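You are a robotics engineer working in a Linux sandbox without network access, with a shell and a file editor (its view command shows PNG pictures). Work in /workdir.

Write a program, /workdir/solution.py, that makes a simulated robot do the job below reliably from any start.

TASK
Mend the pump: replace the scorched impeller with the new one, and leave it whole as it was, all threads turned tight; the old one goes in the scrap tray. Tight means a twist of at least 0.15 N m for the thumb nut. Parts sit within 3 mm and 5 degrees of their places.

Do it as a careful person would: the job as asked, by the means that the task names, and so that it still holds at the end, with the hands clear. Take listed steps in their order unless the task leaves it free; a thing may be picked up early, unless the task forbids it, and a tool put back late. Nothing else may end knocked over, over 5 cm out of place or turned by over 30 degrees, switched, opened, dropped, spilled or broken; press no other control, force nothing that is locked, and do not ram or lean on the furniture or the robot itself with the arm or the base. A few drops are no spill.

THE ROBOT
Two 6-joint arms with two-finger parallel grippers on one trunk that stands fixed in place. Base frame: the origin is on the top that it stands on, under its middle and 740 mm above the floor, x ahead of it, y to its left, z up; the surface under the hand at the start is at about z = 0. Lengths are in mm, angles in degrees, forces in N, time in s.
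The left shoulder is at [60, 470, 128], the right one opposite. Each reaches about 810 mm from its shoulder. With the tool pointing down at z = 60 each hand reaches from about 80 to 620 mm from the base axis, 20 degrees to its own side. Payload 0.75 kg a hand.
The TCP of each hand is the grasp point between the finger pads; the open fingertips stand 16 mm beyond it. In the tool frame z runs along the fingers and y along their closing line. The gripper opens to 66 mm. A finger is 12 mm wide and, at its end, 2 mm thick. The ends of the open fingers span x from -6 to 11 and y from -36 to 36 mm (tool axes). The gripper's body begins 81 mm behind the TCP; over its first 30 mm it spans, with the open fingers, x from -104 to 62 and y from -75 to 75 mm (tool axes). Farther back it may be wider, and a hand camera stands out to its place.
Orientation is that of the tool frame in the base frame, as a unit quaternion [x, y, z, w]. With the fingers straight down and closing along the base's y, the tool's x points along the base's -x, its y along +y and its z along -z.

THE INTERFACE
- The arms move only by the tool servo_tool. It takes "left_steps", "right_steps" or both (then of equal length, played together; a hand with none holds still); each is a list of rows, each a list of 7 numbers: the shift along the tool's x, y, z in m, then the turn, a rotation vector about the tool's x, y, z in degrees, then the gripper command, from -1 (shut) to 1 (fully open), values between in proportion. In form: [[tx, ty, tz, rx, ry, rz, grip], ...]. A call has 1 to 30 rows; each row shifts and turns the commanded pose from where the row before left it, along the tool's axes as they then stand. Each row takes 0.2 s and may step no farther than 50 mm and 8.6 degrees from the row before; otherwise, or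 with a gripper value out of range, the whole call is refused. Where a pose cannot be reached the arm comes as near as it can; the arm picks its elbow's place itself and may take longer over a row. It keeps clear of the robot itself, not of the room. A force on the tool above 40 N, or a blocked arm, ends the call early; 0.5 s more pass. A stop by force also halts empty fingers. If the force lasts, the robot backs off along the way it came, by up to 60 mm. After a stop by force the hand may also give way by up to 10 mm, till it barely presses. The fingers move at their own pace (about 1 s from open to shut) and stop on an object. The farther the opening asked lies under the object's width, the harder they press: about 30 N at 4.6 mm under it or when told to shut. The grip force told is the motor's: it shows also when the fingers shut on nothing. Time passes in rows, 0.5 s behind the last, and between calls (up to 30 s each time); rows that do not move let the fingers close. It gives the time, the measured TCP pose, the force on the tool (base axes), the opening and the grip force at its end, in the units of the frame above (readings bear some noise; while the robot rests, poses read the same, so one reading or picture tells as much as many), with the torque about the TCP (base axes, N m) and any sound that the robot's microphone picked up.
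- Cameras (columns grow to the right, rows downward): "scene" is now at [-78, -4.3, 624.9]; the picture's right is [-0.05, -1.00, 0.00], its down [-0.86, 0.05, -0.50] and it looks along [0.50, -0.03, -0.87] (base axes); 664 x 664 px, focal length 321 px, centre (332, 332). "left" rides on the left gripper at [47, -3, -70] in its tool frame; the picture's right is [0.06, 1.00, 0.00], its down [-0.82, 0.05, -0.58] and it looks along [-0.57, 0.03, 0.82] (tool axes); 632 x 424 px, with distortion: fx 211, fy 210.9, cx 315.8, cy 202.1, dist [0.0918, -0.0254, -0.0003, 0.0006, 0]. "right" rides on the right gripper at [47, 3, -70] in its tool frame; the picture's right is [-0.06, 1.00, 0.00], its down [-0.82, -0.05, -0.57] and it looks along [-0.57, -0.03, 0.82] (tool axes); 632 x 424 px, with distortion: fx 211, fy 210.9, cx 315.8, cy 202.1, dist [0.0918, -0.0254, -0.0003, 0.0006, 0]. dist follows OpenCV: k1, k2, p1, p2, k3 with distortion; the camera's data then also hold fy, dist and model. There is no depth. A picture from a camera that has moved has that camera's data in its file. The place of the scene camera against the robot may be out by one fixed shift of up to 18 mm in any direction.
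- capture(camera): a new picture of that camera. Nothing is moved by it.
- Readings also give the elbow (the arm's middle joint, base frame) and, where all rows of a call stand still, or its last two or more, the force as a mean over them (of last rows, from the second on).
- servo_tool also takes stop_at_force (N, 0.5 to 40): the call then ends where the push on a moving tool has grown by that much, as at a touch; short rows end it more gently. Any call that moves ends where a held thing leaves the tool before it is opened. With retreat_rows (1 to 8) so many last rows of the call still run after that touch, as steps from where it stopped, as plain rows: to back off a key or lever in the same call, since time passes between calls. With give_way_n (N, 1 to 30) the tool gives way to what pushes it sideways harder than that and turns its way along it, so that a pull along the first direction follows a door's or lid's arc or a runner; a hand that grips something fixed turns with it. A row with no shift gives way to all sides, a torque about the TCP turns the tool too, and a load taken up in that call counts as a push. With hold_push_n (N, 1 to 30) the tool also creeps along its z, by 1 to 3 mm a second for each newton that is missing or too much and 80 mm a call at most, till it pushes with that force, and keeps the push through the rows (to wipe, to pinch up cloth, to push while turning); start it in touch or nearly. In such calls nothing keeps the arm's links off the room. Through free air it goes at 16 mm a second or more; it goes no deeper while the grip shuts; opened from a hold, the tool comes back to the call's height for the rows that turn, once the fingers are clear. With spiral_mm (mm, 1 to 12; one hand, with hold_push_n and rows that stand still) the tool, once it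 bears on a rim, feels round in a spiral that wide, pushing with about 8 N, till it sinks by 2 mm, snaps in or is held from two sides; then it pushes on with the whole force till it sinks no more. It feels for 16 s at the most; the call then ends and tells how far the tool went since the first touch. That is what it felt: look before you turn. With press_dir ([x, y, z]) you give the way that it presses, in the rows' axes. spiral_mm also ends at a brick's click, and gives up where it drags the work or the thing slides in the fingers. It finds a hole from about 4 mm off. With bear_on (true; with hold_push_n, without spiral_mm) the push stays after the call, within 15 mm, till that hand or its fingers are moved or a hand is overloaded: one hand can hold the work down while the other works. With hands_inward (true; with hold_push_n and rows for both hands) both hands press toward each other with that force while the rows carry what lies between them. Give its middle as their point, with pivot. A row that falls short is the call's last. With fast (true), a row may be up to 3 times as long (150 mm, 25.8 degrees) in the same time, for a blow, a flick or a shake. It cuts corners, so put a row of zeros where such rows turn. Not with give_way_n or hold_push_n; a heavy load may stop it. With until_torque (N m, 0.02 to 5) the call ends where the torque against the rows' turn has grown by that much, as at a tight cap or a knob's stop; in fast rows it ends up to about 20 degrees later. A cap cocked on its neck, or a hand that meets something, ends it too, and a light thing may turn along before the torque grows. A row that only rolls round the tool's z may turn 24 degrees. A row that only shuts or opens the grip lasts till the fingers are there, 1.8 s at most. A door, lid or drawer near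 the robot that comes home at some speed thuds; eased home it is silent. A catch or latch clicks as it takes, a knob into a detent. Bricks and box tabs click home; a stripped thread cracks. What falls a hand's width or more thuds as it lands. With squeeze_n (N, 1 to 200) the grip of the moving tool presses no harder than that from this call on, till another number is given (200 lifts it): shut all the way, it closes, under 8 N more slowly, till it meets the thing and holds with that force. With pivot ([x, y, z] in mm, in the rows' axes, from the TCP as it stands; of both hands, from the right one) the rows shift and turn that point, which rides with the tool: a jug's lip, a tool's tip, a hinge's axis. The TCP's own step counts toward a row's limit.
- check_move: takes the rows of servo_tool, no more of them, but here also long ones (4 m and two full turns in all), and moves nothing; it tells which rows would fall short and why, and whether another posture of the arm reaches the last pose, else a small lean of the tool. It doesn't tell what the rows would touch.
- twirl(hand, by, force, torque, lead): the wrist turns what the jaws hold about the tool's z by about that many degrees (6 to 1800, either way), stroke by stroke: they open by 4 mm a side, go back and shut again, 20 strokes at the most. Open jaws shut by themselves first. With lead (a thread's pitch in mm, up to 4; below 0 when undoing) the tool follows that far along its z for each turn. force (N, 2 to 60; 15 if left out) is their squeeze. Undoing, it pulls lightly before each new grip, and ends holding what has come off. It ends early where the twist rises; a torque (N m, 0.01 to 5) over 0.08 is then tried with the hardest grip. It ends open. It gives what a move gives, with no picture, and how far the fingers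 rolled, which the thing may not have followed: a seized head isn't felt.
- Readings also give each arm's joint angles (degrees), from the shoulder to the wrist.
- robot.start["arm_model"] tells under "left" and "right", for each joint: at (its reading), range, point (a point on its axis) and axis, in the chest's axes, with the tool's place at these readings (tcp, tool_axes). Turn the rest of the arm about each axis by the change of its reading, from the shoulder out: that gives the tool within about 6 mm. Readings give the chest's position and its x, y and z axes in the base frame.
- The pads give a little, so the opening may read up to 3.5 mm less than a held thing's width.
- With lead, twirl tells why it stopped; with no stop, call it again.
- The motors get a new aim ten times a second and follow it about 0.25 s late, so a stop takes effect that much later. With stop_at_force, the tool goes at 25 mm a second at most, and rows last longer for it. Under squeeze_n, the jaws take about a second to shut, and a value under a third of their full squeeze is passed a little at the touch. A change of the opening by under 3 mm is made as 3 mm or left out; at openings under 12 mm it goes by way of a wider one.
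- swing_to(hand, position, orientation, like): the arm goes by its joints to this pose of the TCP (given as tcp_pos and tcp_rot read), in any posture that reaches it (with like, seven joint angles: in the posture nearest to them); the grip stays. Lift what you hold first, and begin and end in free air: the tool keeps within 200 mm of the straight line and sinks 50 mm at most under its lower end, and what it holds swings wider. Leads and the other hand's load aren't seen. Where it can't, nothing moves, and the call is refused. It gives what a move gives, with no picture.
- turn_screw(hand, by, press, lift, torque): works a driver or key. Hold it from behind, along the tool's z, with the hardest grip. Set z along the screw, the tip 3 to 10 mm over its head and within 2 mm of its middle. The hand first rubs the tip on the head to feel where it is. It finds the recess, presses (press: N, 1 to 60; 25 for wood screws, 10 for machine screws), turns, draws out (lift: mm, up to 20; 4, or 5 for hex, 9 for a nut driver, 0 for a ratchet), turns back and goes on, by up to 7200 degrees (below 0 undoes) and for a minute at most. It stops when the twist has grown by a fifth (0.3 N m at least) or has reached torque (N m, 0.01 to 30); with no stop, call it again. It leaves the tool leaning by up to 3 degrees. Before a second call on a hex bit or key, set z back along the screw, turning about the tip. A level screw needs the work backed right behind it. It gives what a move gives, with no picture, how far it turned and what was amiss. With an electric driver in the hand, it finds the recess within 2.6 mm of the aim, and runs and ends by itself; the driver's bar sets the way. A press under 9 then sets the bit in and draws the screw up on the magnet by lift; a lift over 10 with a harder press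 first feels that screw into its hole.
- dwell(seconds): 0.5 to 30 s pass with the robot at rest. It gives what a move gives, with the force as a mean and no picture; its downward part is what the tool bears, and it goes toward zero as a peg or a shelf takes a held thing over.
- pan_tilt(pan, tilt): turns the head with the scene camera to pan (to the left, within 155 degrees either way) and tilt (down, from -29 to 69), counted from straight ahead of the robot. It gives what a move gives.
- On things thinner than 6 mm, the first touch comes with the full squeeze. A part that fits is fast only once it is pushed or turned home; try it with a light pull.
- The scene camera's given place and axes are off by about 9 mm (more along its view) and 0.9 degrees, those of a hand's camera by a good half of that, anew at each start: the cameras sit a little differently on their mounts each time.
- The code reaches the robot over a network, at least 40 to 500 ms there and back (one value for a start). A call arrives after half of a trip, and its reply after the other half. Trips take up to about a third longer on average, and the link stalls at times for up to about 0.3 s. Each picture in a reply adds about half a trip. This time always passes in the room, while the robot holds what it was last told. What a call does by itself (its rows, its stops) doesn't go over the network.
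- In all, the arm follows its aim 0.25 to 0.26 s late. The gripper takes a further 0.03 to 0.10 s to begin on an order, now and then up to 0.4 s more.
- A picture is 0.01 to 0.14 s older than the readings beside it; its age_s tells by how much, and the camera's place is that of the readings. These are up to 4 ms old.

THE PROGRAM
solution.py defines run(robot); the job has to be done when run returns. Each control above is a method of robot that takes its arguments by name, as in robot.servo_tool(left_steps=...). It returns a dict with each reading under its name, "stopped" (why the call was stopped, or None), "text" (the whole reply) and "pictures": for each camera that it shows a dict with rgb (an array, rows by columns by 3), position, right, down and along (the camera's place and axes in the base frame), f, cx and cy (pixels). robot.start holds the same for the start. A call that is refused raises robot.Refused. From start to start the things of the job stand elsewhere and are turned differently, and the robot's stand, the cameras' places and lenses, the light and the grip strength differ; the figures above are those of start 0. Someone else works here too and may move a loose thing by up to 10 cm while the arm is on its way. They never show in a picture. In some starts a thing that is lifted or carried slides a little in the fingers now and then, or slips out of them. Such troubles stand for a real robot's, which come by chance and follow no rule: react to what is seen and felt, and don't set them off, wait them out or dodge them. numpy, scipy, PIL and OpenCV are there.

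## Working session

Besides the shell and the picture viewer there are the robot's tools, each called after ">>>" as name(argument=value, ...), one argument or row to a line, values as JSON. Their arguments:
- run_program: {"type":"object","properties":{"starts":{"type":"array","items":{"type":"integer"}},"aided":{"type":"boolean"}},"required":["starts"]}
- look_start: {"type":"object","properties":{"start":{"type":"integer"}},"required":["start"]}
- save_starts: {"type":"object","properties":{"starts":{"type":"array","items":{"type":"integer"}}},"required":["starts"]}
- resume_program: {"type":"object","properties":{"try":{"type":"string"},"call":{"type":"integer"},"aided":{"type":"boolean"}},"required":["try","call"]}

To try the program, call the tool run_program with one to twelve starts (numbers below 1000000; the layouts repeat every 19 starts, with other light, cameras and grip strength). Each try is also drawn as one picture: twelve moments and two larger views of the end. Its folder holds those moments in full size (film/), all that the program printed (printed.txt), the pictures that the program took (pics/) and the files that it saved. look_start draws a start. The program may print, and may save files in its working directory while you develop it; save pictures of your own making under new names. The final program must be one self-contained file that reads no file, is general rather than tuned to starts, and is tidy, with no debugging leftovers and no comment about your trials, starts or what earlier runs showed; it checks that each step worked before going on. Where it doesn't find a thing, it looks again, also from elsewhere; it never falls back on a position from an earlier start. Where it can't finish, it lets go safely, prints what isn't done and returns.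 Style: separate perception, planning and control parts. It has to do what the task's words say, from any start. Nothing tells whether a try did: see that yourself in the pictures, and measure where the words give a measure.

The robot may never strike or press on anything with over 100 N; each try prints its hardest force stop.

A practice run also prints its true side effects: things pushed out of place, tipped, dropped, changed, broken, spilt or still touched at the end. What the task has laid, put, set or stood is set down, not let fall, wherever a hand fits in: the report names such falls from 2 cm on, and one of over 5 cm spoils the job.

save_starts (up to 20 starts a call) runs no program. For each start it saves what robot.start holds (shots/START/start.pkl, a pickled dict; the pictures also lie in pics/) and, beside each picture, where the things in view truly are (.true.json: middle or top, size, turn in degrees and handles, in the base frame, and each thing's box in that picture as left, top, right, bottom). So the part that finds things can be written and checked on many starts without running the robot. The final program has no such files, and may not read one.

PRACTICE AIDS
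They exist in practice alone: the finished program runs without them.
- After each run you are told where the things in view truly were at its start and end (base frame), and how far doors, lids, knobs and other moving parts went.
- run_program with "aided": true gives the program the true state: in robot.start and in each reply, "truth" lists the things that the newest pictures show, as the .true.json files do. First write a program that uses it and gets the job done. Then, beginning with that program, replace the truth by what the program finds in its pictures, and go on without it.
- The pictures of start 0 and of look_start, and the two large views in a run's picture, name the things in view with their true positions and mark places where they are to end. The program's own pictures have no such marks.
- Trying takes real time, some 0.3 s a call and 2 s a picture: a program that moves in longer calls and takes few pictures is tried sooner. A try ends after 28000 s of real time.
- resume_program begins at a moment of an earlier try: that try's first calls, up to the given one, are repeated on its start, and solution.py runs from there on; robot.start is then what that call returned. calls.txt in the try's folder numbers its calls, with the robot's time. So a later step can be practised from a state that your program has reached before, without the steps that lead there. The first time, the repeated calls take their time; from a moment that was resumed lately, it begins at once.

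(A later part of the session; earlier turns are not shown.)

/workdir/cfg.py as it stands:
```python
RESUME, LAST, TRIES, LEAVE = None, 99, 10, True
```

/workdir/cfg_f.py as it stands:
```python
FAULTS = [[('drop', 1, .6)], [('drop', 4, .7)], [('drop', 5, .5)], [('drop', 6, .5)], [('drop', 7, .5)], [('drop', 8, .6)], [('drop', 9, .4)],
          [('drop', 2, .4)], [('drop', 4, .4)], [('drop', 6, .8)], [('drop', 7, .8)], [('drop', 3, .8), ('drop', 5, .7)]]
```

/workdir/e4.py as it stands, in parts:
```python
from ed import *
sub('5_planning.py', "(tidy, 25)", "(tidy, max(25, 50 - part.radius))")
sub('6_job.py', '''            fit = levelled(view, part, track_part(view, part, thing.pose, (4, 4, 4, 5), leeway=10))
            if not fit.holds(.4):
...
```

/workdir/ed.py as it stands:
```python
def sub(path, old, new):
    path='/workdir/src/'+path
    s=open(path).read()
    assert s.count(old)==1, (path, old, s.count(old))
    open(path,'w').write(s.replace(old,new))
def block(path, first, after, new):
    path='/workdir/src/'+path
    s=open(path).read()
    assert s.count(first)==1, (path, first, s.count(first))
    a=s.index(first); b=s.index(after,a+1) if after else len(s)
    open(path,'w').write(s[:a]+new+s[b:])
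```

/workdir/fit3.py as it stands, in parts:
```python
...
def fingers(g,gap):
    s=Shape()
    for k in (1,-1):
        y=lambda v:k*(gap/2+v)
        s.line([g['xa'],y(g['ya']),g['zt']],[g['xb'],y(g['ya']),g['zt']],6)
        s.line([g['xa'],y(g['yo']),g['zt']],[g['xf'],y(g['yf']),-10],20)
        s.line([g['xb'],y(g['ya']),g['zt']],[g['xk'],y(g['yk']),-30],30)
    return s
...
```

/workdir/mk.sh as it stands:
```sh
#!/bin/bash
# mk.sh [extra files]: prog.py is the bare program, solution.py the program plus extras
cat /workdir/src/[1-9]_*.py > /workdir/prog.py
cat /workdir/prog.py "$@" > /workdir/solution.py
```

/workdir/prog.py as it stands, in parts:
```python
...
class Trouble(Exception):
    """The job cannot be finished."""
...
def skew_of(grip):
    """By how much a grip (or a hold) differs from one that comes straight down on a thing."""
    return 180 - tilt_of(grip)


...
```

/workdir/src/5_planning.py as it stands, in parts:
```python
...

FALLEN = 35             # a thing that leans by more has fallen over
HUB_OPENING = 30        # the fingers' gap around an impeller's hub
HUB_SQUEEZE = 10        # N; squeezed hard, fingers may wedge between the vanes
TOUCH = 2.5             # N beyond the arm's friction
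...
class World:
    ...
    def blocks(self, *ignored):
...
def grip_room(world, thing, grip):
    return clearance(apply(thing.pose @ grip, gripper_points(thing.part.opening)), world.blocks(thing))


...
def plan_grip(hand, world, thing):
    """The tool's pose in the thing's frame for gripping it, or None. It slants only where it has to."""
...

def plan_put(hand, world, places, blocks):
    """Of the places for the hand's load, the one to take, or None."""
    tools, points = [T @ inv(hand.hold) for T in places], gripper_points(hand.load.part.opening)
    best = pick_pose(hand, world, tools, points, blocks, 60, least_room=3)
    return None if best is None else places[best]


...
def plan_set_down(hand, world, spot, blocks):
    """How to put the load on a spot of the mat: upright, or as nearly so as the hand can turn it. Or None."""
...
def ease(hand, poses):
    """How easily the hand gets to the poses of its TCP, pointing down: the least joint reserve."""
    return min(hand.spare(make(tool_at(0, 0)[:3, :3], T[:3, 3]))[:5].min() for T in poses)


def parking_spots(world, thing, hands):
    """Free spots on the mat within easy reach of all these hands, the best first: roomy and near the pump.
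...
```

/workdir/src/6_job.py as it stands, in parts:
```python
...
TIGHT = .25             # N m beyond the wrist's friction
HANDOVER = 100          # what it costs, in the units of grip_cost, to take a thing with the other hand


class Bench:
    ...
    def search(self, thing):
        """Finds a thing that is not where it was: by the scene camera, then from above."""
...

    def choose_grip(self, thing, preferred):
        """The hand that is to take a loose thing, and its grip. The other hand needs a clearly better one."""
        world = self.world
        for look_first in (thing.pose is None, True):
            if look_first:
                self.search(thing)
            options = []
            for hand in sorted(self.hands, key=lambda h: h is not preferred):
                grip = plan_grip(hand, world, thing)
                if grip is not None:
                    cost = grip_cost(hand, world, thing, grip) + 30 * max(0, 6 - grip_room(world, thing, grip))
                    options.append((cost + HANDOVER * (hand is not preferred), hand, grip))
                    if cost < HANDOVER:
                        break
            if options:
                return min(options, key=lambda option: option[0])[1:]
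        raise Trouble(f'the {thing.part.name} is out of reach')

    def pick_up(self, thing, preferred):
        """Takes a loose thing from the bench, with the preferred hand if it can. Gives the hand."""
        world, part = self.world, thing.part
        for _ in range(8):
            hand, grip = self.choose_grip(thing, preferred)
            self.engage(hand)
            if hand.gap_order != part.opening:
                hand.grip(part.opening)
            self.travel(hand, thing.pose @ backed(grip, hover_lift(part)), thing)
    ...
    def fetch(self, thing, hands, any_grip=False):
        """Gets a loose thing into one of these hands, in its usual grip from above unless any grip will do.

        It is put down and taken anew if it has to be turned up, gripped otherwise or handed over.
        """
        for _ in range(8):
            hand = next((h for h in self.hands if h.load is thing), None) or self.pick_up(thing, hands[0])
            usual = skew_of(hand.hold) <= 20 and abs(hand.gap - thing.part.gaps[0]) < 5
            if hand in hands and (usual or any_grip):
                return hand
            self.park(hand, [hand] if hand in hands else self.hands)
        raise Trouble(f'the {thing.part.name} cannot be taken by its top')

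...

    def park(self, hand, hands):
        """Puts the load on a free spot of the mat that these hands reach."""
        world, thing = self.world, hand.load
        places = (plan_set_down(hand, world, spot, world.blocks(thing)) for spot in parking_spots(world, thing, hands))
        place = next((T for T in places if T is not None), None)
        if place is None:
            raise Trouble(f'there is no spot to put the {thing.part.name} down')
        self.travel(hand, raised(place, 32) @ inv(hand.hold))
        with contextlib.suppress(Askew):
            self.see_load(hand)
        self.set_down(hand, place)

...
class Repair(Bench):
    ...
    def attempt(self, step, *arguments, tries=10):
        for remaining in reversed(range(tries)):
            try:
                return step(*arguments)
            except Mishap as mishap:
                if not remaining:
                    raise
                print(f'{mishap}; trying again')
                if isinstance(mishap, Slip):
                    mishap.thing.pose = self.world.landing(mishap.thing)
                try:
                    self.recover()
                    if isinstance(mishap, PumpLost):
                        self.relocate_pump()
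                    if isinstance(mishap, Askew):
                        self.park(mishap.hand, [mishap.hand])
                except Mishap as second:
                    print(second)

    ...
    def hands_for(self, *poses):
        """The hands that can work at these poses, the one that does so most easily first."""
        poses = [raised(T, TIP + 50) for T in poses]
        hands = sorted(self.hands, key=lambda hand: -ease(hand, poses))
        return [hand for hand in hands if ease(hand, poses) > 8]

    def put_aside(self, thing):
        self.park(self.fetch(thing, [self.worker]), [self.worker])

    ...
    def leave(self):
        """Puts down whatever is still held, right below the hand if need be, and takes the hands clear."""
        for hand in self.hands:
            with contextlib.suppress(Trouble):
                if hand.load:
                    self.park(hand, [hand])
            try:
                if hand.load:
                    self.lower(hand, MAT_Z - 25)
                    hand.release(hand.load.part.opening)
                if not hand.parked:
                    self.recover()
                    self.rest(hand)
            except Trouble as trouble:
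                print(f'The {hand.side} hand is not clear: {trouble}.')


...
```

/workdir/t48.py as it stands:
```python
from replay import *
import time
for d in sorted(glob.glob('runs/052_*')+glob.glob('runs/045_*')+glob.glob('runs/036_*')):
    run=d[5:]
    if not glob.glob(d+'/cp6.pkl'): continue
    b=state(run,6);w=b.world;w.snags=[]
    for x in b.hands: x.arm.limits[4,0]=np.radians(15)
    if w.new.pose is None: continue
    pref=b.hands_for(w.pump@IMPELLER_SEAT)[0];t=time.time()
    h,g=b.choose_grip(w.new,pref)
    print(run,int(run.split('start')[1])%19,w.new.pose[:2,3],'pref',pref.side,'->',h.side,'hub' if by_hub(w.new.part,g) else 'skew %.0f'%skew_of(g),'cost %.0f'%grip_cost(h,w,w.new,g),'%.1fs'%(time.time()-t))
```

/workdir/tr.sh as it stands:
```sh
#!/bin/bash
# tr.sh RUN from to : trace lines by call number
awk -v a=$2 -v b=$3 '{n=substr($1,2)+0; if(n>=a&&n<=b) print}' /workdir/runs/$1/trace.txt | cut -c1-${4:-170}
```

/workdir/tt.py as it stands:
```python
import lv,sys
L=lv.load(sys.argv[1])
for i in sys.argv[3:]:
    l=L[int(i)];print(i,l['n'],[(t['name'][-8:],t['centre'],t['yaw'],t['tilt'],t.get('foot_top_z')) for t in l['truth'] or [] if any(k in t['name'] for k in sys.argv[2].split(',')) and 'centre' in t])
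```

```bash
cd /workdir && cat > e5.py <<'E'
from ed import *
sub('6_job.py', '''HANDOVER = 100          # what it costs, in the units of grip_cost, to take a thing with the other hand
''', '')
sub('5_planning.py', '''FALLEN = 35             # a thing that leans by more has fallen over
''', '''FALLEN = 35             # a thing that leans by more has fallen over
STRAIGHT = 20           # a grip that slants by less will do for fitting a thing
''')
sub('5_planning.py', '''def plan_put(hand, world, places, blocks):''', '''def plan_taking(hands, world, thing):
    """The hand that is to take a loose thing and its grip, or None.

    It is the first of the hands, unless only the other one has a straight grip or room for its fingers.
    """
    options = []
    for handovers, hand in enumerate(hands):
        grip = plan_grip(hand, world, thing)
        if grip is not None:
            cost = handovers + 1.5 * (skew_of(grip) > STRAIGHT) + .3 * max(0, 6 - grip_room(world, thing, grip))
            options.append((cost, hand, grip))
            if cost < 1:
                break
    return min(options, key=lambda option: option[0])[1:] if options else None


def plan_put(hand, world, places, blocks):''')
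block('6_job.py', "    def choose_grip(self, thing, preferred):", "    def pick_up(self", '''    def choose_grip(self, thing, preferred):
        hands = sorted(self.hands, key=lambda hand: hand is not preferred)
        for look_first in (thing.pose is None, True):
            if look_first:
                self.search(thing)
            choice = plan_taking(hands, self.world, thing)
            if choice:
                return choice
        raise Trouble(f'the {thing.part.name} is out of reach')

''')
sub('6_job.py', "usual = skew_of(hand.hold) <= 20 and", "usual = skew_of(hand.hold) <= STRAIGHT and")
sub('6_job.py', "self.park(hand, [hand] if hand in hands else self.hands)", "self.park(hand, hand if hand in hands else hands[0])")
sub('6_job.py', '''    def park(self, hand, hands):
        """Puts the load on a free spot of the mat that these hands reach."""
        world, thing = self.world, hand.load
        places = (plan_set_down(hand, world, spot, world.blocks(thing)) for spot in parking_spots(world, thing, hands))
''', '''    def park(self, hand, taker=None):
        """Puts the load on a free spot of the mat, for this hand or for another taker."""
        world, thing = self.world, hand.load
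        groups = [[hand]] if taker in (None, hand) else [[hand, taker], [taker], [hand]]
        spots = (spot for hands in groups for spot in parking_spots(world, thing, hands))
        places = (plan_set_down(hand, world, spot, world.blocks(thing)) for spot in spots)
''')
sub('6_job.py', "self.park(mishap.hand, [mishap.hand])", "self.park(mishap.hand)")
sub('6_job.py', "self.park(self.fetch(thing, [self.worker]), [self.worker])", "self.park(self.fetch(thing, [self.worker]))")
sub('6_job.py', "self.park(hand, [hand])", "self.park(hand)")
sub('6_job.py', "return [hand for hand in hands if ease(hand, poses) > 8]", "return hands[:1] + [hand for hand in hands[1:] if ease(hand, poses) > 8]")
E
python e5.py && ./mk.sh && awk 'length>120' prog.py; grep -n "park(" src/6_job.py; sed -i 's/grip_cost(h,w,w.new,g)/grip_cost(h,w,w.new,g)/' t48.py; python t48.py
```

```text
307:            self.park(hand, hand if hand in hands else hands[0])
338:    def park(self, hand, taker=None):
473:                        self.park(mishap.hand)
487:        self.park(self.fetch(thing, [self.worker]))
694:                    self.park(hand)
036_start67 10 [203.  134.8] pref right -> left skew 0 cost 49 8.7s
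036_start68 11 [193.9 158.6] pref left -> left skew 0 cost 66 0.3s
036_start69 12 [223.5 180.3] pref left -> left skew 0 cost 0 0.3s
036_start70 13 [258. 244.] pref left -> left skew 0 cost 0 0.4s
036_start71 14 [166.  -39.7] pref left -> left hub cost 250 0.3s
036_start72 15 [192.4 147.5] pref right -> left skew 0 cost 169 8.3s
036_start73 16 [161.5 -27.2] pref right -> right skew 0 cost 166 0.3s
036_start75 18 [181.2 127.7] pref left -> left skew 0 cost 167 0.5s
036_start77 1 [197.3 129. ] pref right -> left skew 0 cost 163 7.3s
036_start78 2 [195.7  82.1] pref right -> right skew 0 cost 172 0.2s
045_start100 5 [248.8 162.7] pref left -> left skew 0 cost 0 0.3s
045_start83 7 [232.1 129.2] pref left -> left hub cost 250 0.2s
045_start89 13 [258.7 242.3] pref left -> left skew 0 cost 0 0.3s
045_start92 16 [160.7 -28.7] pref right -> right skew 0 cost 178 0.3s
045_start93 17 [280.5 203.4] pref left -> left skew 0 cost 52 0.3s
045_start94 18 [187.4 126.9] pref left -> left skew 0 cost 165 0.3s
045_start95 0 [229.6 230.8] pref left -> left skew 0 cost 0 0.3s
045_start96 1 [197.1 129.3] pref right -> left skew 0 cost 41 8.4s
045_start97 2 [196.   80.8] pref right -> right skew 0 cost 171 0.3s
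045_start98 3 [156.2 -54.7] pref right -> right skew 0 cost 171 0.3s
045_start99 4 [162.8  73.2] pref left -> left skew 0 cost 169 0.3s
052_start101 6 [227.6  55.6] pref right -> right skew 0 cost 3 0.3s
052_start102 7 [242.1 127.5] pref left -> left skew 0 cost 0 0.3s
052_start103 8 [157.1 100.6] pref left -> left skew 0 cost 172 0.4s
052_start104 9 [170.1 -24.1] pref left -> left hub cost 250 0.3s
052_start105 10 [199.9 132.1] pref right -> left skew 0 cost 64 8.8s
052_start106 11 [199.6 152.6] pref left -> left skew 0 cost 113 0.3s
052_start107 12 [223.8 180.3] pref left -> left skew 0 cost 1 0.5s
052_start108 13 [267.3 243.8] pref left -> left skew 0 cost 0 0.3s
052_start109 14 [165.6 -38.1] pref left -> left hub cost 250 0.3s
052_start111 16 [162.4 -29.4] pref right -> right hub cost 250 0.3s
052_start117 3 [157.6 -55.2] pref right -> right skew 0 cost 173 0.4s
052_start91 15 [192.7 146.6] pref right -> left skew 0 cost 98 8.3s
```

```bash
cd /workdir && rm -rf src_057 inj && cp -r src src_057 && mkdir inj && ./mk.sh devrun.py cfg.py xinj.py cfg_f.py && python -c "import ast;ast.parse(open('solution.py').read())"
```

```text
(no output)
```

>>> run_program(
  starts=[118,114,116,120,125,126,127,129,131,132,133,134],
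  aided=true,
)

```text
start 118: the program ran to its end; ended at 1730 s after 967 calls; force stops 0; side effects: none; picture: runs/058_start118/film.png
truly, at the start (base frame, mm): pump housing middle [273.0, 20.0, 113.0], turned -90.0 degrees; new impeller middle [166.0, 72.0, 14.0], turned -67.0 degrees; thumb nut middle [327.0, 20.0, 118.0], turned -90.0 degrees; thumb nut middle [259.0, 64.0, 118.0], turned -90.0 degrees; thumb nut middle [259.0, -23.0, 118.0], turned -90.0 degrees; scorched impeller middle [279.0, 20.0, 98.0], turned -90.0 degrees; pump scrap top [281.0, -195.0, 15.0], turned -90.0 degrees; scrap tray middle [281.0, -195.0, 25.0], turned -90.0 degrees; pump motor middle [280.0, 20.0, 67.0], turned -90.0 degrees; pump job board middle [341.0, 20.0, 17.0], turned -90.0 degrees; pump leaflet middle [611.0, -250.0, 133.0], turned -90.0 degrees
truly, at the end (base frame, mm): pump housing middle [273.0, 18.0, 113.0], turned -91.0 degrees; thumb nut middle [327.0, 17.0, 118.0], turned -94.0 degrees; thumb nut middle [260.0, 62.0, 118.0], turned 13.0 degrees; thumb nut middle [258.0, -25.0, 118.0], turned -152.0 degrees; scorched impeller middle [280.0, -193.0, 24.0], turned -91.0 degrees; pump scrap top [281.0, -195.0, 15.0], turned -90.0 degrees; scrap tray middle [281.0, -195.0, 25.0], turned -90.0 degrees; pump leaflet middle [611.0, -250.0, 133.0], turned -90.0 degrees; pump motor middle [280.0, 18.0, 67.0], turned -91.0 degrees
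0 find the pump call 0 | FAULT [('drop', 7, 0.5)]
1 take off nut 1 call 12 | 2 take off nut 2 call 102 | 3 take off nut 3 call 176 | 4 take off the housing call 263 | 5 put the scorched impeller in the tray call 306 | 6 fit the new impeller call 357 | 7 put the housing back call 429 | the housing slipped out of the fingers; trying again
   (call 461, pic 107)
8 tighten nut 1 call 529 | 9 tighten nut 2 call 639 | 10 tighten nut 3 call 772 | 11 check the pump call 889 | DONE 1719.5 2136
   (call 963, pic 251)

start 114: the program ran to its end; ended at 1573 s after 980 calls; force stops 0; side effects: none; picture: runs/058_start114/film.png
truly, at the start (base frame, mm): pump housing middle [273.0, 20.0, 113.0], turned -90.0 degrees; new impeller middle [230.0, 237.0, 20.0], turned 24.0 degrees; thumb nut middle [327.0, 20.0, 118.0], turned -90.0 degrees; thumb nut middle [259.0, 64.0, 118.0], turned -90.0 degrees; thumb nut middle [259.0, -23.0, 118.0], turned -90.0 degrees; pump scrap top [281.0, -195.0, 15.0], turned -90.0 degrees; pump motor middle [280.0, 20.0, 67.0], turned -90.0 degrees; scrap tray middle [281.0, -195.0, 25.0], turned -90.0 degrees; pump job board middle [341.0, 20.0, 17.0], turned -90.0 degrees; pump leaflet middle [611.0, -250.0, 133.0], turned -90.0 degrees
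truly, at the end (base frame, mm): pump housing middle [273.0, 18.0, 113.0], turned -90.0 degrees; new impeller middle [279.0, 18.0, 98.0], turned -1.0 degrees; thumb nut middle [327.0, 17.0, 118.0], turned -77.0 degrees; thumb nut middle [259.0, 62.0, 118.0], turned 2.0 degrees; thumb nut middle [258.0, -25.0, 118.0], turned -151.0 degrees; scorched impeller middle [282.0, -192.0, 24.0], turned -91.0 degrees; pump scrap top [282.0, -195.0, 15.0], turned -90.0 degrees; scrap tray middle [282.0, -195.0, 25.0], turned -90.0 degrees; pump leaflet middle [611.0, -250.0, 133.0], turned -90.0 degrees; pump motor middle [280.0, 18.0, 67.0], turned -91.0 degrees; pump job board middle [341.0, 20.0, 17.0], turned -90.0 degrees
0 find the pump call 0 | FAULT [('drop', 7, 0.8)]
1 take off nut 1 call 12 | 2 take off nut 2 call 93 | 3 take off nut 3 call 158 | 4 take off the housing call 226 | 5 put the scorched impeller in the tray call 272 | 6 fit the new impeller call 323 | 7 put the housing back call 405 | the housing slipped out of the fingers; trying again
   (call 425, pic 108)
8 tighten nut 1 call 549 | 9 tighten nut 2 call 661 | 10 tighten nut 3 call 783 | 11 check the pump call 896 | DONE 1562.6 2114
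   (call 976, pic 263)

start 116: the program ran to its end; ended at 324 s after 125 calls; force stops 0; side effects: none; picture: runs/058_start116/film.png
truly, at the start (base frame, mm): pump housing middle [273.0, -130.0, 113.0], turned -90.0 degrees; new impeller middle [191.0, 83.0, 20.0], turned 159.0 degrees; thumb nut middle [327.0, -130.0, 118.0], turned -90.0 degrees; thumb nut middle [259.0, -86.0, 118.0], turned -90.0 degrees; thumb nut middle [259.0, -173.0, 118.0], turned -90.0 degrees; pump scrap top [281.0, -345.0, 15.0], turned -90.0 degrees; scrap tray middle [281.0, -345.0, 25.0], turned -90.0 degrees; pump leaflet middle [611.0, -400.0, 133.0], turned -90.0 degrees; pump motor middle [280.0, -130.0, 67.0], turned -90.0 degrees; pump job board middle [341.0, -130.0, 17.0], turned -90.0 degrees
truly, at the end (base frame, mm): pump housing middle [273.0, -130.0, 113.0], turned -90.0 degrees; new impeller middle [191.0, 83.0, 20.0], turned 159.0 degrees; thumb nut middle [513.0, -69.0, 11.0], turned 113.0 degrees; thumb nut middle [259.0, -86.0, 118.0], turned -91.0 degrees; thumb nut middle [259.0, -173.0, 118.0], turned -90.0 degrees; pump scrap top [281.0, -345.0, 15.0], turned -90.0 degrees; scrap tray middle [281.0, -345.0, 25.0], turned -90.0 degrees; pump motor middle [280.0, -130.0, 67.0], turned -90.0 degrees; pump job board middle [341.0, -130.0, 17.0], turned -90.0 degrees; pump leaflet middle [611.0, -400.0, 133.0], turned -90.0 degrees
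0 find the pump call 0 | FAULT [('drop', 1, 0.6)]
1 take off nut 1 call 12 | the thumb nut slipped out of the fingers; trying again
   (call 71, pic 22)
GIVING UP the thumb nut is out of reach
   (call 121, pic 41)

start 120: the program ran to its end; ended at 2055 s after 1115 calls; force stops 0; side effects: none; picture: runs/058_start120/film.png
truly, at the start (base frame, mm): pump housing middle [273.0, -130.0, 113.0], turned -90.0 degrees; new impeller middle [231.0, 47.0, 20.0], turned 16.0 degrees; thumb nut middle [327.0, -130.0, 118.0], turned -90.0 degrees; thumb nut middle [259.0, -86.0, 118.0], turned -90.0 degrees; thumb nut middle [259.0, -173.0, 118.0], turned -90.0 degrees; pump scrap top [281.0, -345.0, 15.0], turned -90.0 degrees; scrap tray middle [281.0, -345.0, 25.0], turned -90.0 degrees; pump motor middle [280.0, -130.0, 67.0], turned -90.0 degrees; pump leaflet middle [617.0, -405.0, 133.0], turned -90.0 degrees; pump job board middle [341.0, -130.0, 17.0], turned -90.0 degrees
truly, at the end (base frame, mm): pump housing middle [273.0, -133.0, 113.0], turned -91.0 degrees; new impeller middle [278.0, -133.0, 98.0], turned -1.0 degrees; thumb nut middle [326.0, -134.0, 118.0], turned -49.0 degrees; thumb nut middle [258.0, -89.0, 118.0], turned 166.0 degrees; thumb nut middle [257.0, -176.0, 118.0], turned 11.0 degrees; scorched impeller middle [283.0, -346.0, 24.0], turned -90.0 degrees; pump scrap top [282.0, -344.0, 15.0], turned -90.0 degrees; scrap tray middle [282.0, -344.0, 25.0], turned -90.0 degrees; pump motor middle [279.0, -133.0, 67.0], turned -91.0 degrees; pump job board middle [342.0, -129.0, 17.0], turned -90.0 degrees; pump leaflet middle [617.0, -405.0, 133.0], turned -90.0 degrees
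0 find the pump call 0 | FAULT [('drop', 3, 0.8), ('drop', 5, 0.7)]
1 take off nut 1 call 12 | 2 take off nut 2 call 89 | 3 take off nut 3 call 157 | the thumb nut slipped out of the fingers; trying again
   (call 219, pic 61)
the fingers do not get round the thumb nut; trying again
   (call 296, pic 79)
4 take off the housing call 401 | 5 put the scorched impeller in the tray call 446 | the scorched impeller slipped out of the fingers; trying again
   (call 480, pic 113)
6 fit the new impeller call 518 | 7 put the housing back call 584 | 8 tighten nut 1 call 660 | the thumb nut is not made out in the fingers; trying again
   (call 710, pic 183)
the thumb nut slipped out of the fingers
   (call 711, pic 183)
9 tighten nut 2 call 843 | 10 tighten nut 3 call 941 | 11 check the pump call 1049 | DONE 2046.1 2705
   (call 1111, pic 297)

start 125: the program ran to its end; ended at 1487 s after 928 calls; force stops 0; side effects: none; picture: runs/058_start125/film.png
truly, at the start (base frame, mm): pump housing middle [273.0, 20.0, 113.0], turned -90.0 degrees; new impeller middle [195.0, 158.0, 20.0], turned 23.0 degrees; thumb nut middle [327.0, 20.0, 118.0], turned -90.0 degrees; thumb nut middle [259.0, 64.0, 118.0], turned -90.0 degrees; thumb nut middle [259.0, -23.0, 118.0], turned -90.0 degrees; pump scrap top [281.0, -195.0, 15.0], turned -90.0 degrees; scrap tray middle [281.0, -195.0, 25.0], turned -90.0 degrees; pump motor middle [280.0, 20.0, 67.0], turned -90.0 degrees; pump job board middle [341.0, 20.0, 17.0], turned -90.0 degrees; pump leaflet middle [621.0, -285.0, 133.0], turned -90.0 degrees
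truly, at the end (base frame, mm): pump housing middle [274.0, 17.0, 113.0], turned -92.0 degrees; new impeller middle [280.0, 18.0, 98.0], turned -2.0 degrees; thumb nut middle [328.0, 16.0, 118.0], turned -62.0 degrees; thumb nut middle [261.0, 62.0, 118.0], turned -94.0 degrees; thumb nut middle [258.0, -25.0, 118.0], turned -4.0 degrees; scorched impeller middle [285.0, -196.0, 24.0], turned -91.0 degrees; pump scrap top [282.0, -196.0, 15.0], turned -90.0 degrees; scrap tray middle [282.0, -196.0, 25.0], turned -90.0 degrees; pump leaflet middle [621.0, -285.0, 133.0], turned -90.0 degrees; pump motor middle [281.0, 18.0, 67.0], turned -92.0 degrees
0 find the pump call 0 | FAULT [('drop', 9, 0.4)]
1 take off nut 1 call 12 | 2 take off nut 2 call 83 | 3 take off nut 3 call 152 | 4 take off the housing call 237 | 5 put the scorched impeller in the tray call 277 | 6 fit the new impeller call 328 | 7 put the housing back call 398 | 8 tighten nut 1 call 467 | 9 tighten nut 2 call 569 | the thumb nut slipped out of the fingers; trying again
   (call 588, pic 169)
10 tighten nut 3 call 760 | 11 check the pump call 859 | DONE 1477.7 2059
   (call 924, pic 257)

start 126: the program ran to its end; ended at 1706 s after 979 calls; force stops 0; side effects: none; picture: runs/058_start126/film.png
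truly, at the start (base frame, mm): pump housing middle [273.0, 20.0, 113.0], turned -90.0 degrees; new impeller middle [221.0, 175.0, 20.0], turned -66.0 degrees; thumb nut middle [327.0, 20.0, 118.0], turned -90.0 degrees; thumb nut middle [259.0, 64.0, 118.0], turned -90.0 degrees; thumb nut middle [259.0, -23.0, 118.0], turned -90.0 degrees; pump scrap top [281.0, -195.0, 15.0], turned -90.0 degrees; scrap tray middle [281.0, -195.0, 25.0], turned -90.0 degrees; pump motor middle [280.0, 20.0, 67.0], turned -90.0 degrees; pump job board middle [341.0, 20.0, 17.0], turned -90.0 degrees; pump leaflet middle [611.0, -250.0, 133.0], turned -90.0 degrees
truly, at the end (base frame, mm): pump housing middle [273.0, 18.0, 113.0], turned -91.0 degrees; new impeller middle [279.0, 18.0, 98.0], turned -90.0 degrees; thumb nut middle [327.0, 18.0, 118.0], turned -67.0 degrees; thumb nut middle [259.0, 62.0, 118.0], turned 46.0 degrees; thumb nut middle [258.0, -25.0, 118.0], turned -170.0 degrees; scorched impeller middle [281.0, -197.0, 24.0], turned -90.0 degrees; pump scrap top [282.0, -195.0, 15.0], turned -90.0 degrees; scrap tray middle [282.0, -195.0, 25.0], turned -90.0 degrees; pump leaflet middle [611.0, -250.0, 133.0], turned -90.0 degrees; pump motor middle [280.0, 18.0, 67.0], turned -90.0 degrees; pump job board middle [341.0, 20.0, 17.0], turned -90.0 degrees
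0 find the pump call 0 | FAULT [('drop', 2, 0.4)]
1 take off nut 1 call 12 | 2 take off nut 2 call 106 | the thumb nut slipped out of the fingers; trying again
   (call 174, pic 44)
3 take off nut 3 call 238 | 4 take off the housing call 324 | 5 put the scorched impeller in the tray call 368 | 6 fit the new impeller call 419 | 7 put the housing back call 498 | 8 tighten nut 1 call 564 | 9 tighten nut 2 call 665 | 10 tighten nut 3 call 790 | 11 check the pump call 898 | DONE 1694.8 2164
   (call 975, pic 258)

start 127: the program ran to its end; ended at 1331 s after 920 calls; force stops 0; side effects: none; picture: runs/058_start127/film.png
truly, at the start (base frame, mm): pump housing middle [273.0, 20.0, 113.0], turned -90.0 degrees; new impeller middle [265.0, 252.0, 20.0], turned 124.0 degrees; thumb nut middle [327.0, 20.0, 118.0], turned -90.0 degrees; thumb nut middle [259.0, 63.0, 118.0], turned -90.0 degrees; thumb nut middle [259.0, -24.0, 118.0], turned -90.0 degrees; pump scrap top [281.0, -195.0, 15.0], turned -90.0 degrees; scrap tray middle [281.0, -195.0, 25.0], turned -90.0 degrees; pump motor middle [280.0, 20.0, 67.0], turned -90.0 degrees; pump job board middle [341.0, 20.0, 17.0], turned -90.0 degrees; pump leaflet middle [615.0, -150.0, 133.0], turned -89.0 degrees
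truly, at the end (base frame, mm): pump housing middle [271.0, 18.0, 113.0], turned -89.0 degrees; thumb nut middle [325.0, 19.0, 118.0], turned -115.0 degrees; thumb nut middle [255.0, 61.0, 118.0], turned -10.0 degrees; thumb nut middle [257.0, -26.0, 118.0], turned 26.0 degrees; scorched impeller middle [280.0, -197.0, 24.0], turned -91.0 degrees; pump scrap top [281.0, -195.0, 15.0], turned -90.0 degrees; scrap tray middle [281.0, -195.0, 25.0], turned -90.0 degrees; pump motor middle [278.0, 18.0, 67.0], turned -89.0 degrees; pump leaflet middle [615.0, -150.0, 133.0], turned -89.0 degrees; pump job board middle [341.0, 20.0, 17.0], turned -90.0 degrees
0 find the pump call 0 | FAULT [('drop', 6, 0.8)]
1 take off nut 1 call 12 | 2 take off nut 2 call 86 | 3 take off nut 3 call 147 | 4 take off the housing call 224 | 5 put the scorched impeller in the tray call 268 | 6 fit the new impeller call 315 | the new impeller slipped out of the fingers; trying again
   (call 334, pic 85)
7 put the housing back call 446 | 8 tighten nut 1 call 518 | 9 tighten nut 2 call 619 | 10 tighten nut 3 call 723 | 11 check the pump call 840 | DONE 1321.7 1854
   (call 916, pic 257)

start 129: the program ran to its end; ended at 1459 s after 904 calls; force stops 0; side effects: none; picture: runs/058_start129/film.png
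truly, at the start (base frame, mm): pump housing middle [273.0, -30.0, 113.0], turned -90.0 degrees; new impeller middle [195.0, 146.0, 20.0], turned 101.0 degrees; thumb nut middle [327.0, -30.0, 118.0], turned -90.0 degrees; thumb nut middle [259.0, 13.0, 118.0], turned -90.0 degrees; thumb nut middle [259.0, -74.0, 118.0], turned -90.0 degrees; pump scrap top [281.0, -245.0, 15.0], turned -90.0 degrees; scrap tray middle [281.0, -245.0, 25.0], turned -90.0 degrees; pump motor middle [280.0, -30.0, 67.0], turned -90.0 degrees; pump job board middle [341.0, -30.0, 17.0], turned -90.0 degrees; pump leaflet middle [620.0, -305.0, 133.0], turned -89.0 degrees
truly, at the end (base frame, mm): pump housing middle [274.0, -34.0, 113.0], turned -92.0 degrees; new impeller middle [280.0, -34.0, 98.0], turned 88.0 degrees; thumb nut middle [328.0, -35.0, 118.0], turned -172.0 degrees; thumb nut middle [261.0, 10.0, 118.0], turned 176.0 degrees; thumb nut middle [258.0, -77.0, 118.0], turned -107.0 degrees; scorched impeller middle [280.0, -244.0, 24.0], turned -91.0 degrees; pump scrap top [281.0, -245.0, 15.0], turned -90.0 degrees; scrap tray middle [281.0, -245.0, 25.0], turned -90.0 degrees; pump leaflet middle [620.0, -305.0, 133.0], turned -89.0 degrees; pump motor middle [281.0, -34.0, 67.0], turned -92.0 degrees; pump job board middle [341.0, -30.0, 17.0], turned -90.0 degrees
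0 find the pump call 0 | FAULT [('drop', 4, 0.7)]
1 take off nut 1 call 12 | 2 take off nut 2 call 74 | 3 take off nut 3 call 146 | 4 take off the housing call 208 | the housing slipped out of the fingers; trying again
   (call 240, pic 68)
5 put the scorched impeller in the tray call 272 | 6 fit the new impeller call 315 | 7 put the housing back call 407 | 8 tighten nut 1 call 474 | 9 tighten nut 2 call 603 | 10 tighten nut 3 call 723 | 11 check the pump call 840 | DONE 1449.7 2012
   (call 900, pic 248)

start 131: the program ran to its end; ended at 1432 s after 948 calls; force stops 0; side effects: none; picture: runs/058_start131/film.png
truly, at the start (base frame, mm): pump housing middle [273.0, 20.0, 113.0], turned -90.0 degrees; new impeller middle [280.0, 200.0, 20.0], turned 152.0 degrees; thumb nut middle [327.0, 20.0, 118.0], turned -90.0 degrees; thumb nut middle [259.0, 64.0, 118.0], turned -90.0 degrees; thumb nut middle [259.0, -23.0, 118.0], turned -90.0 degrees; pump scrap top [281.0, -195.0, 15.0], turned -90.0 degrees; scrap tray middle [281.0, -195.0, 25.0], turned -90.0 degrees; pump motor middle [280.0, 20.0, 67.0], turned -90.0 degrees; pump job board middle [341.0, 20.0, 17.0], turned -90.0 degrees; pump leaflet middle [613.0, -238.0, 133.0], turned -91.0 degrees
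truly, at the end (base frame, mm): pump housing middle [273.0, 18.0, 113.0], turned -90.0 degrees; new impeller middle [278.0, 18.0, 98.0], turned 91.0 degrees; thumb nut middle [326.0, 19.0, 118.0], turned 158.0 degrees; thumb nut middle [258.0, 62.0, 118.0], turned 158.0 degrees; thumb nut middle [258.0, -25.0, 118.0], turned -150.0 degrees; scorched impeller middle [280.0, -190.0, 24.0], turned -89.0 degrees; pump scrap top [281.0, -195.0, 15.0], turned -90.0 degrees; scrap tray middle [281.0, -195.0, 25.0], turned -90.0 degrees; pump leaflet middle [613.0, -238.0, 133.0], turned -91.0 degrees; pump motor middle [279.0, 18.0, 67.0], turned -90.0 degrees; pump job board middle [341.0, 20.0, 17.0], turned -90.0 degrees
0 find the pump call 0 | FAULT [('drop', 4, 0.4)]
1 take off nut 1 call 12 | 2 take off nut 2 call 82 | 3 take off nut 3 call 158 | 4 take off the housing call 232 | the housing slipped out of the fingers; trying again
   (call 264, pic 66)
5 put the scorched impeller in the tray call 333 | 6 fit the new impeller call 378 | 7 put the housing back call 472 | 8 tighten nut 1 call 543 | 9 tighten nut 2 call 648 | 10 tighten nut 3 call 770 | 11 check the pump call 883 | DONE 1422.1 1944
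   (call 944, pic 267)

start 132: the program ran to its end; ended at 1714 s after 1013 calls; force stops 0; side effects: none; picture: runs/058_start132/film.png
truly, at the start (base frame, mm): pump housing middle [273.0, 20.0, 113.0], turned -90.0 degrees; new impeller middle [178.0, 132.0, 18.0], turned -4.0 degrees; thumb nut middle [327.0, 20.0, 118.0], turned -90.0 degrees; thumb nut middle [259.0, 64.0, 118.0], turned -90.0 degrees; thumb nut middle [259.0, -23.0, 118.0], turned -90.0 degrees; pump scrap top [281.0, -195.0, 15.0], turned -90.0 degrees; pump motor middle [280.0, 20.0, 67.0], turned -90.0 degrees; scrap tray middle [281.0, -195.0, 25.0], turned -90.0 degrees; pump job board middle [341.0, 20.0, 17.0], turned -90.0 degrees; pump leaflet middle [611.0, -250.0, 133.0], turned -90.0 degrees
truly, at the end (base frame, mm): pump housing middle [273.0, 18.0, 113.0], turned -92.0 degrees; new impeller middle [278.0, 19.0, 98.0], turned 179.0 degrees; thumb nut middle [326.0, 17.0, 118.0], turned 105.0 degrees; thumb nut middle [259.0, 63.0, 118.0], turned -8.0 degrees; thumb nut middle [257.0, -24.0, 118.0], turned -149.0 degrees; scorched impeller middle [282.0, -193.0, 24.0], turned -89.0 degrees; pump scrap top [282.0, -195.0, 15.0], turned -90.0 degrees; scrap tray middle [282.0, -195.0, 25.0], turned -90.0 degrees; pump leaflet middle [611.0, -250.0, 133.0], turned -90.0 degrees; pump motor middle [279.0, 19.0, 67.0], turned -92.0 degrees
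0 find the pump call 0 | FAULT [('drop', 6, 0.5)]
1 take off nut 1 call 12 | 2 take off nut 2 call 81 | 3 take off nut 3 call 158 | 4 take off the housing call 252 | 5 put the scorched impeller in the tray call 296 | 6 fit the new impeller call 347 | the new impeller slipped out of the fingers; trying again
   (call 380, pic 89)
7 put the housing back call 522 | 8 tighten nut 1 call 600 | 9 tighten nut 2 call 706 | 10 tighten nut 3 call 811 | 11 check the pump call 932 | DONE 1704.4 2233
   (call 1009, pic 268)

start 133: the program ran to its end; ended at 1489 s after 1022 calls; force stops 0; side effects: none; picture: runs/058_start133/film.png
truly, at the start (base frame, mm): pump housing middle [273.0, 20.0, 113.0], turned -90.0 degrees; new impeller middle [230.0, 237.0, 20.0], turned 24.0 degrees; thumb nut middle [327.0, 20.0, 118.0], turned -90.0 degrees; thumb nut middle [259.0, 64.0, 118.0], turned -90.0 degrees; thumb nut middle [259.0, -23.0, 118.0], turned -90.0 degrees; pump scrap top [281.0, -195.0, 15.0], turned -90.0 degrees; scrap tray middle [281.0, -195.0, 25.0], turned -90.0 degrees; pump motor middle [280.0, 20.0, 67.0], turned -90.0 degrees; pump job board middle [341.0, 20.0, 17.0], turned -90.0 degrees; pump leaflet middle [611.0, -250.0, 133.0], turned -90.0 degrees
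truly, at the end (base frame, mm): pump housing middle [275.0, 19.0, 113.0], turned -91.0 degrees; new impeller middle [280.0, 19.0, 98.0], turned -1.0 degrees; thumb nut middle [328.0, 18.0, 118.0], turned -81.0 degrees; thumb nut middle [260.0, 63.0, 118.0], turned 178.0 degrees; thumb nut middle [259.0, -24.0, 118.0], turned -13.0 degrees; scorched impeller middle [281.0, -196.0, 24.0], turned -90.0 degrees; pump scrap top [282.0, -195.0, 15.0], turned -90.0 degrees; scrap tray middle [282.0, -195.0, 25.0], turned -90.0 degrees; pump leaflet middle [611.0, -250.0, 133.0], turned -90.0 degrees; pump motor middle [281.0, 19.0, 67.0], turned -91.0 degrees; pump job board middle [341.0, 20.0, 17.0], turned -90.0 degrees
0 find the pump call 0 | FAULT [('drop', 8, 0.6)]
1 take off nut 1 call 12 | 2 take off nut 2 call 95 | 3 take off nut 3 call 161 | 4 take off the housing call 242 | 5 put the scorched impeller in the tray call 283 | 6 fit the new impeller call 334 | 7 put the housing back call 413 | 8 tighten nut 1 call 484 | the thumb nut slipped out of the fingers; trying again
   (call 505, pic 136)
9 tighten nut 2 call 729 | 10 tighten nut 3 call 841 | 11 check the pump call 941 | DONE 1479.9 2073
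   (call 1018, pic 263)

start 134: the program ran to its end; ended at 1284 s after 868 calls; force stops 0; side effects: none; picture: runs/058_start134/film.png
truly, at the start (base frame, mm): pump housing middle [273.0, -80.0, 113.0], turned -90.0 degrees; new impeller middle [203.0, 127.0, 20.0], turned 154.0 degrees; thumb nut middle [327.0, -80.0, 118.0], turned -90.0 degrees; thumb nut middle [259.0, -36.0, 118.0], turned -90.0 degrees; thumb nut middle [259.0, -123.0, 118.0], turned -90.0 degrees; pump scrap top [281.0, -295.0, 15.0], turned -90.0 degrees; pump motor middle [280.0, -80.0, 67.0], turned -90.0 degrees; pump job board middle [341.0, -80.0, 17.0], turned -90.0 degrees; scrap tray middle [281.0, -295.0, 25.0], turned -90.0 degrees; pump leaflet middle [616.0, -415.0, 133.0], turned -90.0 degrees
truly, at the end (base frame, mm): pump housing middle [271.0, -83.0, 113.0], turned -89.0 degrees; new impeller middle [277.0, -83.0, 98.0], turned -180.0 degrees; thumb nut middle [325.0, -82.0, 118.0], turned -129.0 degrees; thumb nut middle [256.0, -39.0, 118.0], turned 135.0 degrees; thumb nut middle [257.0, -126.0, 118.0], turned 166.0 degrees; scorched impeller middle [282.0, -291.0, 24.0], turned -88.0 degrees; pump scrap top [281.0, -295.0, 15.0], turned -90.0 degrees; scrap tray middle [281.0, -295.0, 25.0], turned -90.0 degrees; pump motor middle [277.0, -83.0, 67.0], turned -90.0 degrees; pump leaflet middle [616.0, -415.0, 133.0], turned -90.0 degrees; pump job board middle [341.0, -80.0, 17.0], turned -90.0 degrees
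0 find the pump call 0 | FAULT [('drop', 5, 0.5)]
1 take off nut 1 call 12 | 2 take off nut 2 call 75 | 3 take off nut 3 call 142 | 4 take off the housing call 207 | 5 put the scorched impeller in the tray call 248 | the scorched impeller slipped out of the fingers; trying again
   (call 280, pic 73)
6 fit the new impeller call 316 | 7 put the housing back call 427 | 8 tighten nut 1 call 489 | 9 tighten nut 2 call 597 | 10 tighten nut 3 call 687 | 11 check the pump call 802 | DONE 1275.2 1795
   (call 864, pic 241)
```

```bash
cd /workdir && ./tr.sh 058_start116 69 125 170 | grep -v "push\|REPLY\|REST\|ENGAGE" | head -120; python tt.py 058_start116 nut 22 23 24 30 41
```

```text
[69 t155 p22]   follow 6 r tip [ 369.09 -144.93  143.88] F[-2.5 -2.8 -2.6] gap 21.8 err [-0.23  0.27  1.62] j [46. 19. 77.  0. 84. 96.]
[69 t155 p22] INJECT ('drop', 1, 0.6) [ 368.63 -144.38  138.3 ]
[70 t157 p22]   roll 1 (0, 26.8) True twist 0.01 r tip [ 369.23 -144.73  143.87] F[-1.1 -0.5 -0.8] gap 26.8
[71 t158 p22] PRINT the thumb nut slipped out of the fingers; trying again
[71 t158 p22] RECOVER
[73 t161 p22]   roll 1 (0, 26.8) True twist -0.01 r tip [ 369.29 -144.51  143.88] F[0.7 1.3 0.6] gap 27.0
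[74 t164 p22]   follow 12 r tip [ 368.53 -144.44  189.18] F[-3.  -3.5 -1.6] gap 27.0 err [-0.71  0.09  0.3 ] j [46. 18. 69.  0. 93. 96.]
[74 t164 p22] PICK_UP
[75 t182 p22]   roll 1 (0, 32) True twist 0.02 r tip [ 369.02 -142.9   189.82] F[-0.8 -1.2  0.7] gap 31.9
[77 t191 p22]   follow 32 r tip [ 383.84 -152.13   55.32] F[-4.1 -1.  -0.5] gap 31.9 err [ 1.52 -0.44  1.99] j [  32.   33.   78.   28.   84. -122.]
[78 t191 p23]     track thumb nut 0.31 21 [-5.08  0.81 -1.89  0.1  -0.11  0.01]
[78 t191 p23]     track thumb nut 0.29 22 [-0.21  0.99 -0.06  0.02  0.13  0.01]
[78 t191 p23]     find thumb nut 0.29 22 [ 335.59 -142.13   47.69 -127.72  126.74    0.16]
[78 t191 p23] SEARCH
[79 t197 p23]   follow 22 r tip [ 266.95 -389.96  232.3 ] F[ 0.4  0.3 -0.7] gap 31.9 err [-3.32 -0.23  2.29] j [ 20. -26. 111.   1.  94.  22.]
[81 t199 p24]   roll 1 (0, 14) True twist -0.03 l tip [266.06 391.31 233.02] F[-0.5  0.3 -0.8] gap 13.7
[83 t201 p25]   roll 1 (0, 40) True twist -0.07 l tip [266.07 391.31 233.11] F[ 0.3 -0.4  0.2] gap 39.8
[85 t203 p26]   roll 1 (0, 66.0) True twist -0.01 l tip [266.07 391.21 233.2 ] F[ 1.  -0.3 -0.5] gap 65.7
[86 t203 p27] fingers 0.98 [-6.25  1.25  1.01  0.17  0.59  0.16]
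[87 t209 p27]   follow 21 l tip [277.45 -12.82 177.69] F[-2.2  6.6 -2.4] gap 65.7 err [-1.19 -0.77 -8.55] j [ 66.  42.  33.  -0. 107.  66.]
[88 t209 p28]     pump 70 0.91 419 [ 4.35 -1.   -0.27 -0.17 -1.26  0.09]
[89 t215 p28]   follow 21 l tip [268.8  389.35 232.41] F[-0.1 -0.5 -1.8] gap 65.7 err [-1.35 -0.56  2.41] j [ 21. -27. 112.  -0.  93.  22.]
[90 t219 p28]   follow 15 r tip [ 367.67 -145.59  138.29] F[-2.6 -3.9 -1.2] gap 31.9 err [-1.31 -1.38 -2.71] j [46. 19. 78.  1. 83.  3.]
[91 t219 p29]     find thumb nut 0.6 54 [ 334.47 -141.43   18.71    0.09   90.68   -0.1 ]
[91 t219 p29]     colour 0.0
[92 t223 p29]   follow 5 r tip [ 422.12 -135.67   89.58] F[-4.4 -3.  -1.2] gap 31.9 err [-0.59 -1.11 -1.82] j [42. 30. 70.  1. 81. -1.]
[93 t223 p30]     find thumb nut 0.49 38 [ 387.03 -161.28   14.35  122.94   -9.89 -130.09]
[94 t226 p30]   follow 7 r tip [ 301.86 -132.44  159.31] F[2.2 3.1 0.3] gap 31.9 err [-0.9   2.31  0.07] j [54. 12. 85.  1. 84. 11.]
[95 t226 p31]     track thumb nut 0.73 51 [-0.14 -0.08  0.21 -0.15  0.3   0.  ]
[95 t226 p31]     track thumb nut 0.65 62 [-0.05 -0.01  0.08 -0.15  0.19  0.  ]
[95 t226 p31]     find thumb nut 0.65 62 [ 354.52 -118.44   50.86   -0.04 -179.5     0.47]
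[95 t226 p31]     colour 0.0
[96 t230 p31]   follow 11 r tip [ 422.74 -284.44   91.89] F[-3.  -2.3 -1. ] gap 31.9 err [-0.27  0.08  0.49] j [27. 13. 96.  1. 72. 28.]
[97 t230 p32]     find thumb nut 0.54 36 [ 388.28 -167.66   29.73  124.66   -9.63 -128.18]
[98 t234 p32]   follow 6 r tip [ 304.02 -284.04   94.31] F[2.  2.5 0.2] gap 31.9 err [0.83 0.52 2.91] j [ 37.  -5. 119.   1.  66.  38.]
[99 t234 p33]     find thumb nut 0 0 
[100 t237 p33]   follow 9 r tip [ 268.78 -389.21  231.8 ] F[-0.4  0.  -2. ] gap 31.9 err [-1.38  0.69  1.8 ] j [ 21. -25. 111.   1.  95.  23.]
[101 t243 p33]   follow 22 l tip [422.86  17.64  83.3 ] F[-2.5  3.4 -1.1] gap 65.7 err [ 0.45  1.81 -8.1 ] j [ 52.  60.  17.  -1. 104.   7.]
[102 t243 p34]     find thumb nut 0.76 71 [505.55 -71.77  13.26 -10.68  91.72  26.16]
[102 t243 p34]     colour 0.5
[102 t243 p34] SEARCH
[103 t254 p34]   follow 22 l tip [268.85 388.53 231.6 ] F[-0.2 -0.1 -1.3] gap 65.7 err [-1.37 -1.35  1.6 ] j [ 22. -27. 112.  -0.  92.  21.]
[105 t259 p35]   follow 17 r tip [ 422.47 -136.47   87.09] F[-4.3 -4.6 -1. ] gap 31.9 err [-0.2  -1.83 -4.31] j [42. 30. 70.  1. 81. 44.]
[106 t259 p36]     track thumb nut 0 0 [0. 0. 0. 0. 0. 0.]
[106 t259 p36]     find thumb nut 0 0 
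[107 t264 p36]   follow 17 r tip [ 268.85 -388.69  231.59] F[-0.1 -0.7 -1.6] gap 31.9 err [-1.33  1.19  1.59] j [ 21. -25. 111.   1.  95.  23.]
[108 t269 p36]   follow 22 l tip [423.76  18.65  83.71] F[-3.4  3.1 -1.2] gap 65.7 err [ 1.38  2.86 -7.69] j [ 52.  59.  18.  -1. 103.   6.]
[109 t269 p37]     track thumb nut 0.8 74 [ 1.69 -1.86 -2.67  0.36 -0.81  0.48]
[109 t269 p37]     find thumb nut 0.82 75 [507.8  -74.15   9.93 -15.02  89.94  22.69]
[109 t269 p37]     colour 0.53
[110 t276 p37]   follow 22 l tip [269.62 388.59 234.52] F[-0.1 -0.4 -2.6] gap 65.7 err [-0.67 -1.27  4.52] j [ 22. -27. 112.  -0.  93.  21.]
[111 t280 p37]   follow 14 r tip [ 301.84 -135.09  156.1 ] F[-2.4 -3.  -1.3] gap 31.9 err [-0.88 -0.28 -3.14] j [54. 12. 85.  1. 84. 11.]
[112 t280 p38]     track thumb nut 0 0 [0. 0. 0. 0. 0. 0.]
[112 t280 p38]     find thumb nut 0 0 
[113 t285 p38]   follow 15 r tip [ 269.46 -390.09  232.9 ] F[ 0.1 -0.4 -1.8] gap 31.9 err [-0.71 -0.11  2.9 ] j [ 21. -25. 110.   1.  95.  23.]
[114 t290 p38]   follow 21 l tip [304.43  17.09  84.49] F[-2.2  5.8 -0.8] gap 65.7 err [ 1.96  1.51 -6.91] j [62. 34. 64. -1. 82. 18.]
[115 t290 p39]     track thumb nut 0.78 73 [ 1.79 -3.63 -2.01  0.62 -1.28  1.75]
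[115 t290 p39]     find thumb nut 0.75 70 [508.37 -75.94  10.72 -12.11  90.65  27.69]
[115 t290 p39]     colour 0.32
[115 t290 p39]     colour 0.32
[116 t296 p39]   follow 21 l tip [268.72 388.59 233.18] F[-0.3  0.2 -2.2] gap 65.7 err [-1.44 -1.25  3.18] j [ 21. -27. 112.   0.  93.  22.]
[117 t300 p39]   follow 12 r tip [ 422.93 -284.49   89.4 ] F[-3.1 -1.9 -1. ] gap 31.9 err [-0.08 -0.02 -2.  ] j [27. 14. 96.  1. 71. 28.]
[118 t300 p40]     track thumb nut 0 0 [0. 0. 0. 0. 0. 0.]
[118 t300 p40]     find thumb nut 0 0 
[119 t304 p40]   follow 12 r tip [ 269.71 -390.3   232.4 ] F[ 0.4 -0.2 -2.3] gap 31.9 err [-0.43 -0.39  2.39] j [ 20. -25. 110.   1.  95.  22.]
[120 t308 p40]   follow 16 l tip [423.15 167.14  87.5 ] F[-1.7  2.9 -1.3] gap 65.7 err [ 1.07  1.5  -3.9 ] j [40. 25. 79. -1. 76. 41.]
[121 t308 p41]     track thumb nut 0.77 62 [-2.07  2.02  0.52  2.68 -6.18 -0.45]
[121 t308 p41]     find thumb nut 1.0 25 [ 521.33  -44.77   29.13  115.96   25.49 -102.55]
[121 t308 p41]     colour 0.05
[121 t308 p41]     colour 0.53
[121 t308 p41] PRINT GIVING UP the thumb nut is out of reach
[121 t308 p41] Traceback (most recent call last):
[121 t308 p41] RECOVER
[123 t316 p41]   roll 1 (0, 66.0) True twist 0.06 l tip [423.41 166.6   88.51] F[-2.3  2.  -1.2] gap 65.7
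[124 t320 p41]   follow 12 l tip [424.3  167.09 129.43] F[ 0.3  0.7 -0.7] gap 65.7 err [ 1.02  0.37 -4.09] j [40. 24. 72. -1. 84. 41.]
[125 t324 p41]   follow 15 l tip [269.51 388.79 232.19] F[ 0.1 -0.6 -1.9] gap 65.7 err [-0.65 -1.07  2.19] j [ 21. -27. 112.   0.  93.  21.]
22 68 [('humb nut', [326.0, -131.0, 135.0], -176.0, 1, [128.0, 142.0]), ('humb nut', [259.0, -86.0, 118.0], -91.0, 0, [111.0, 125.0]), ('humb nut', [259.0, -173.0, 118.0], -90.0, 0, [111.0, 125.0])]
23 78 [('humb nut', [513.0, -69.0, 11.0], 113.0, 90, [-5.0, 27.0]), ('humb nut', [259.0, -86.0, 118.0], -91.0, 0, [111.0, 125.0]), ('humb nut', [259.0, -173.0, 118.0], -90.0, 0, [111.0, 125.0])]
24 80 [('humb nut', [513.0, -69.0, 11.0], 113.0, 90, [-5.0, 27.0]), ('humb nut', [259.0, -86.0, 118.0], -91.0, 0, [111.0, 125.0]), ('humb nut', [259.0, -173.0, 118.0], -90.0, 0, [111.0, 125.0])]
30 93 [('humb nut', [513.0, -69.0, 11.0], 113.0, 90, [-5.0, 27.0]), ('humb nut', [259.0, -86.0, 118.0], -91.0, 0, [111.0, 125.0]), ('humb nut', [259.0, -173.0, 118.0], -90.0, 0, [111.0, 125.0])]
41 121 [('humb nut', [513.0, -69.0, 11.0], 113.0, 90, [-5.0, 27.0]), ('humb nut', [259.0, -86.0, 118.0], -91.0, 0, [111.0, 125.0]), ('humb nut', [259.0, -173.0, 118.0], -90.0, 0, [111.0, 125.0])]
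```

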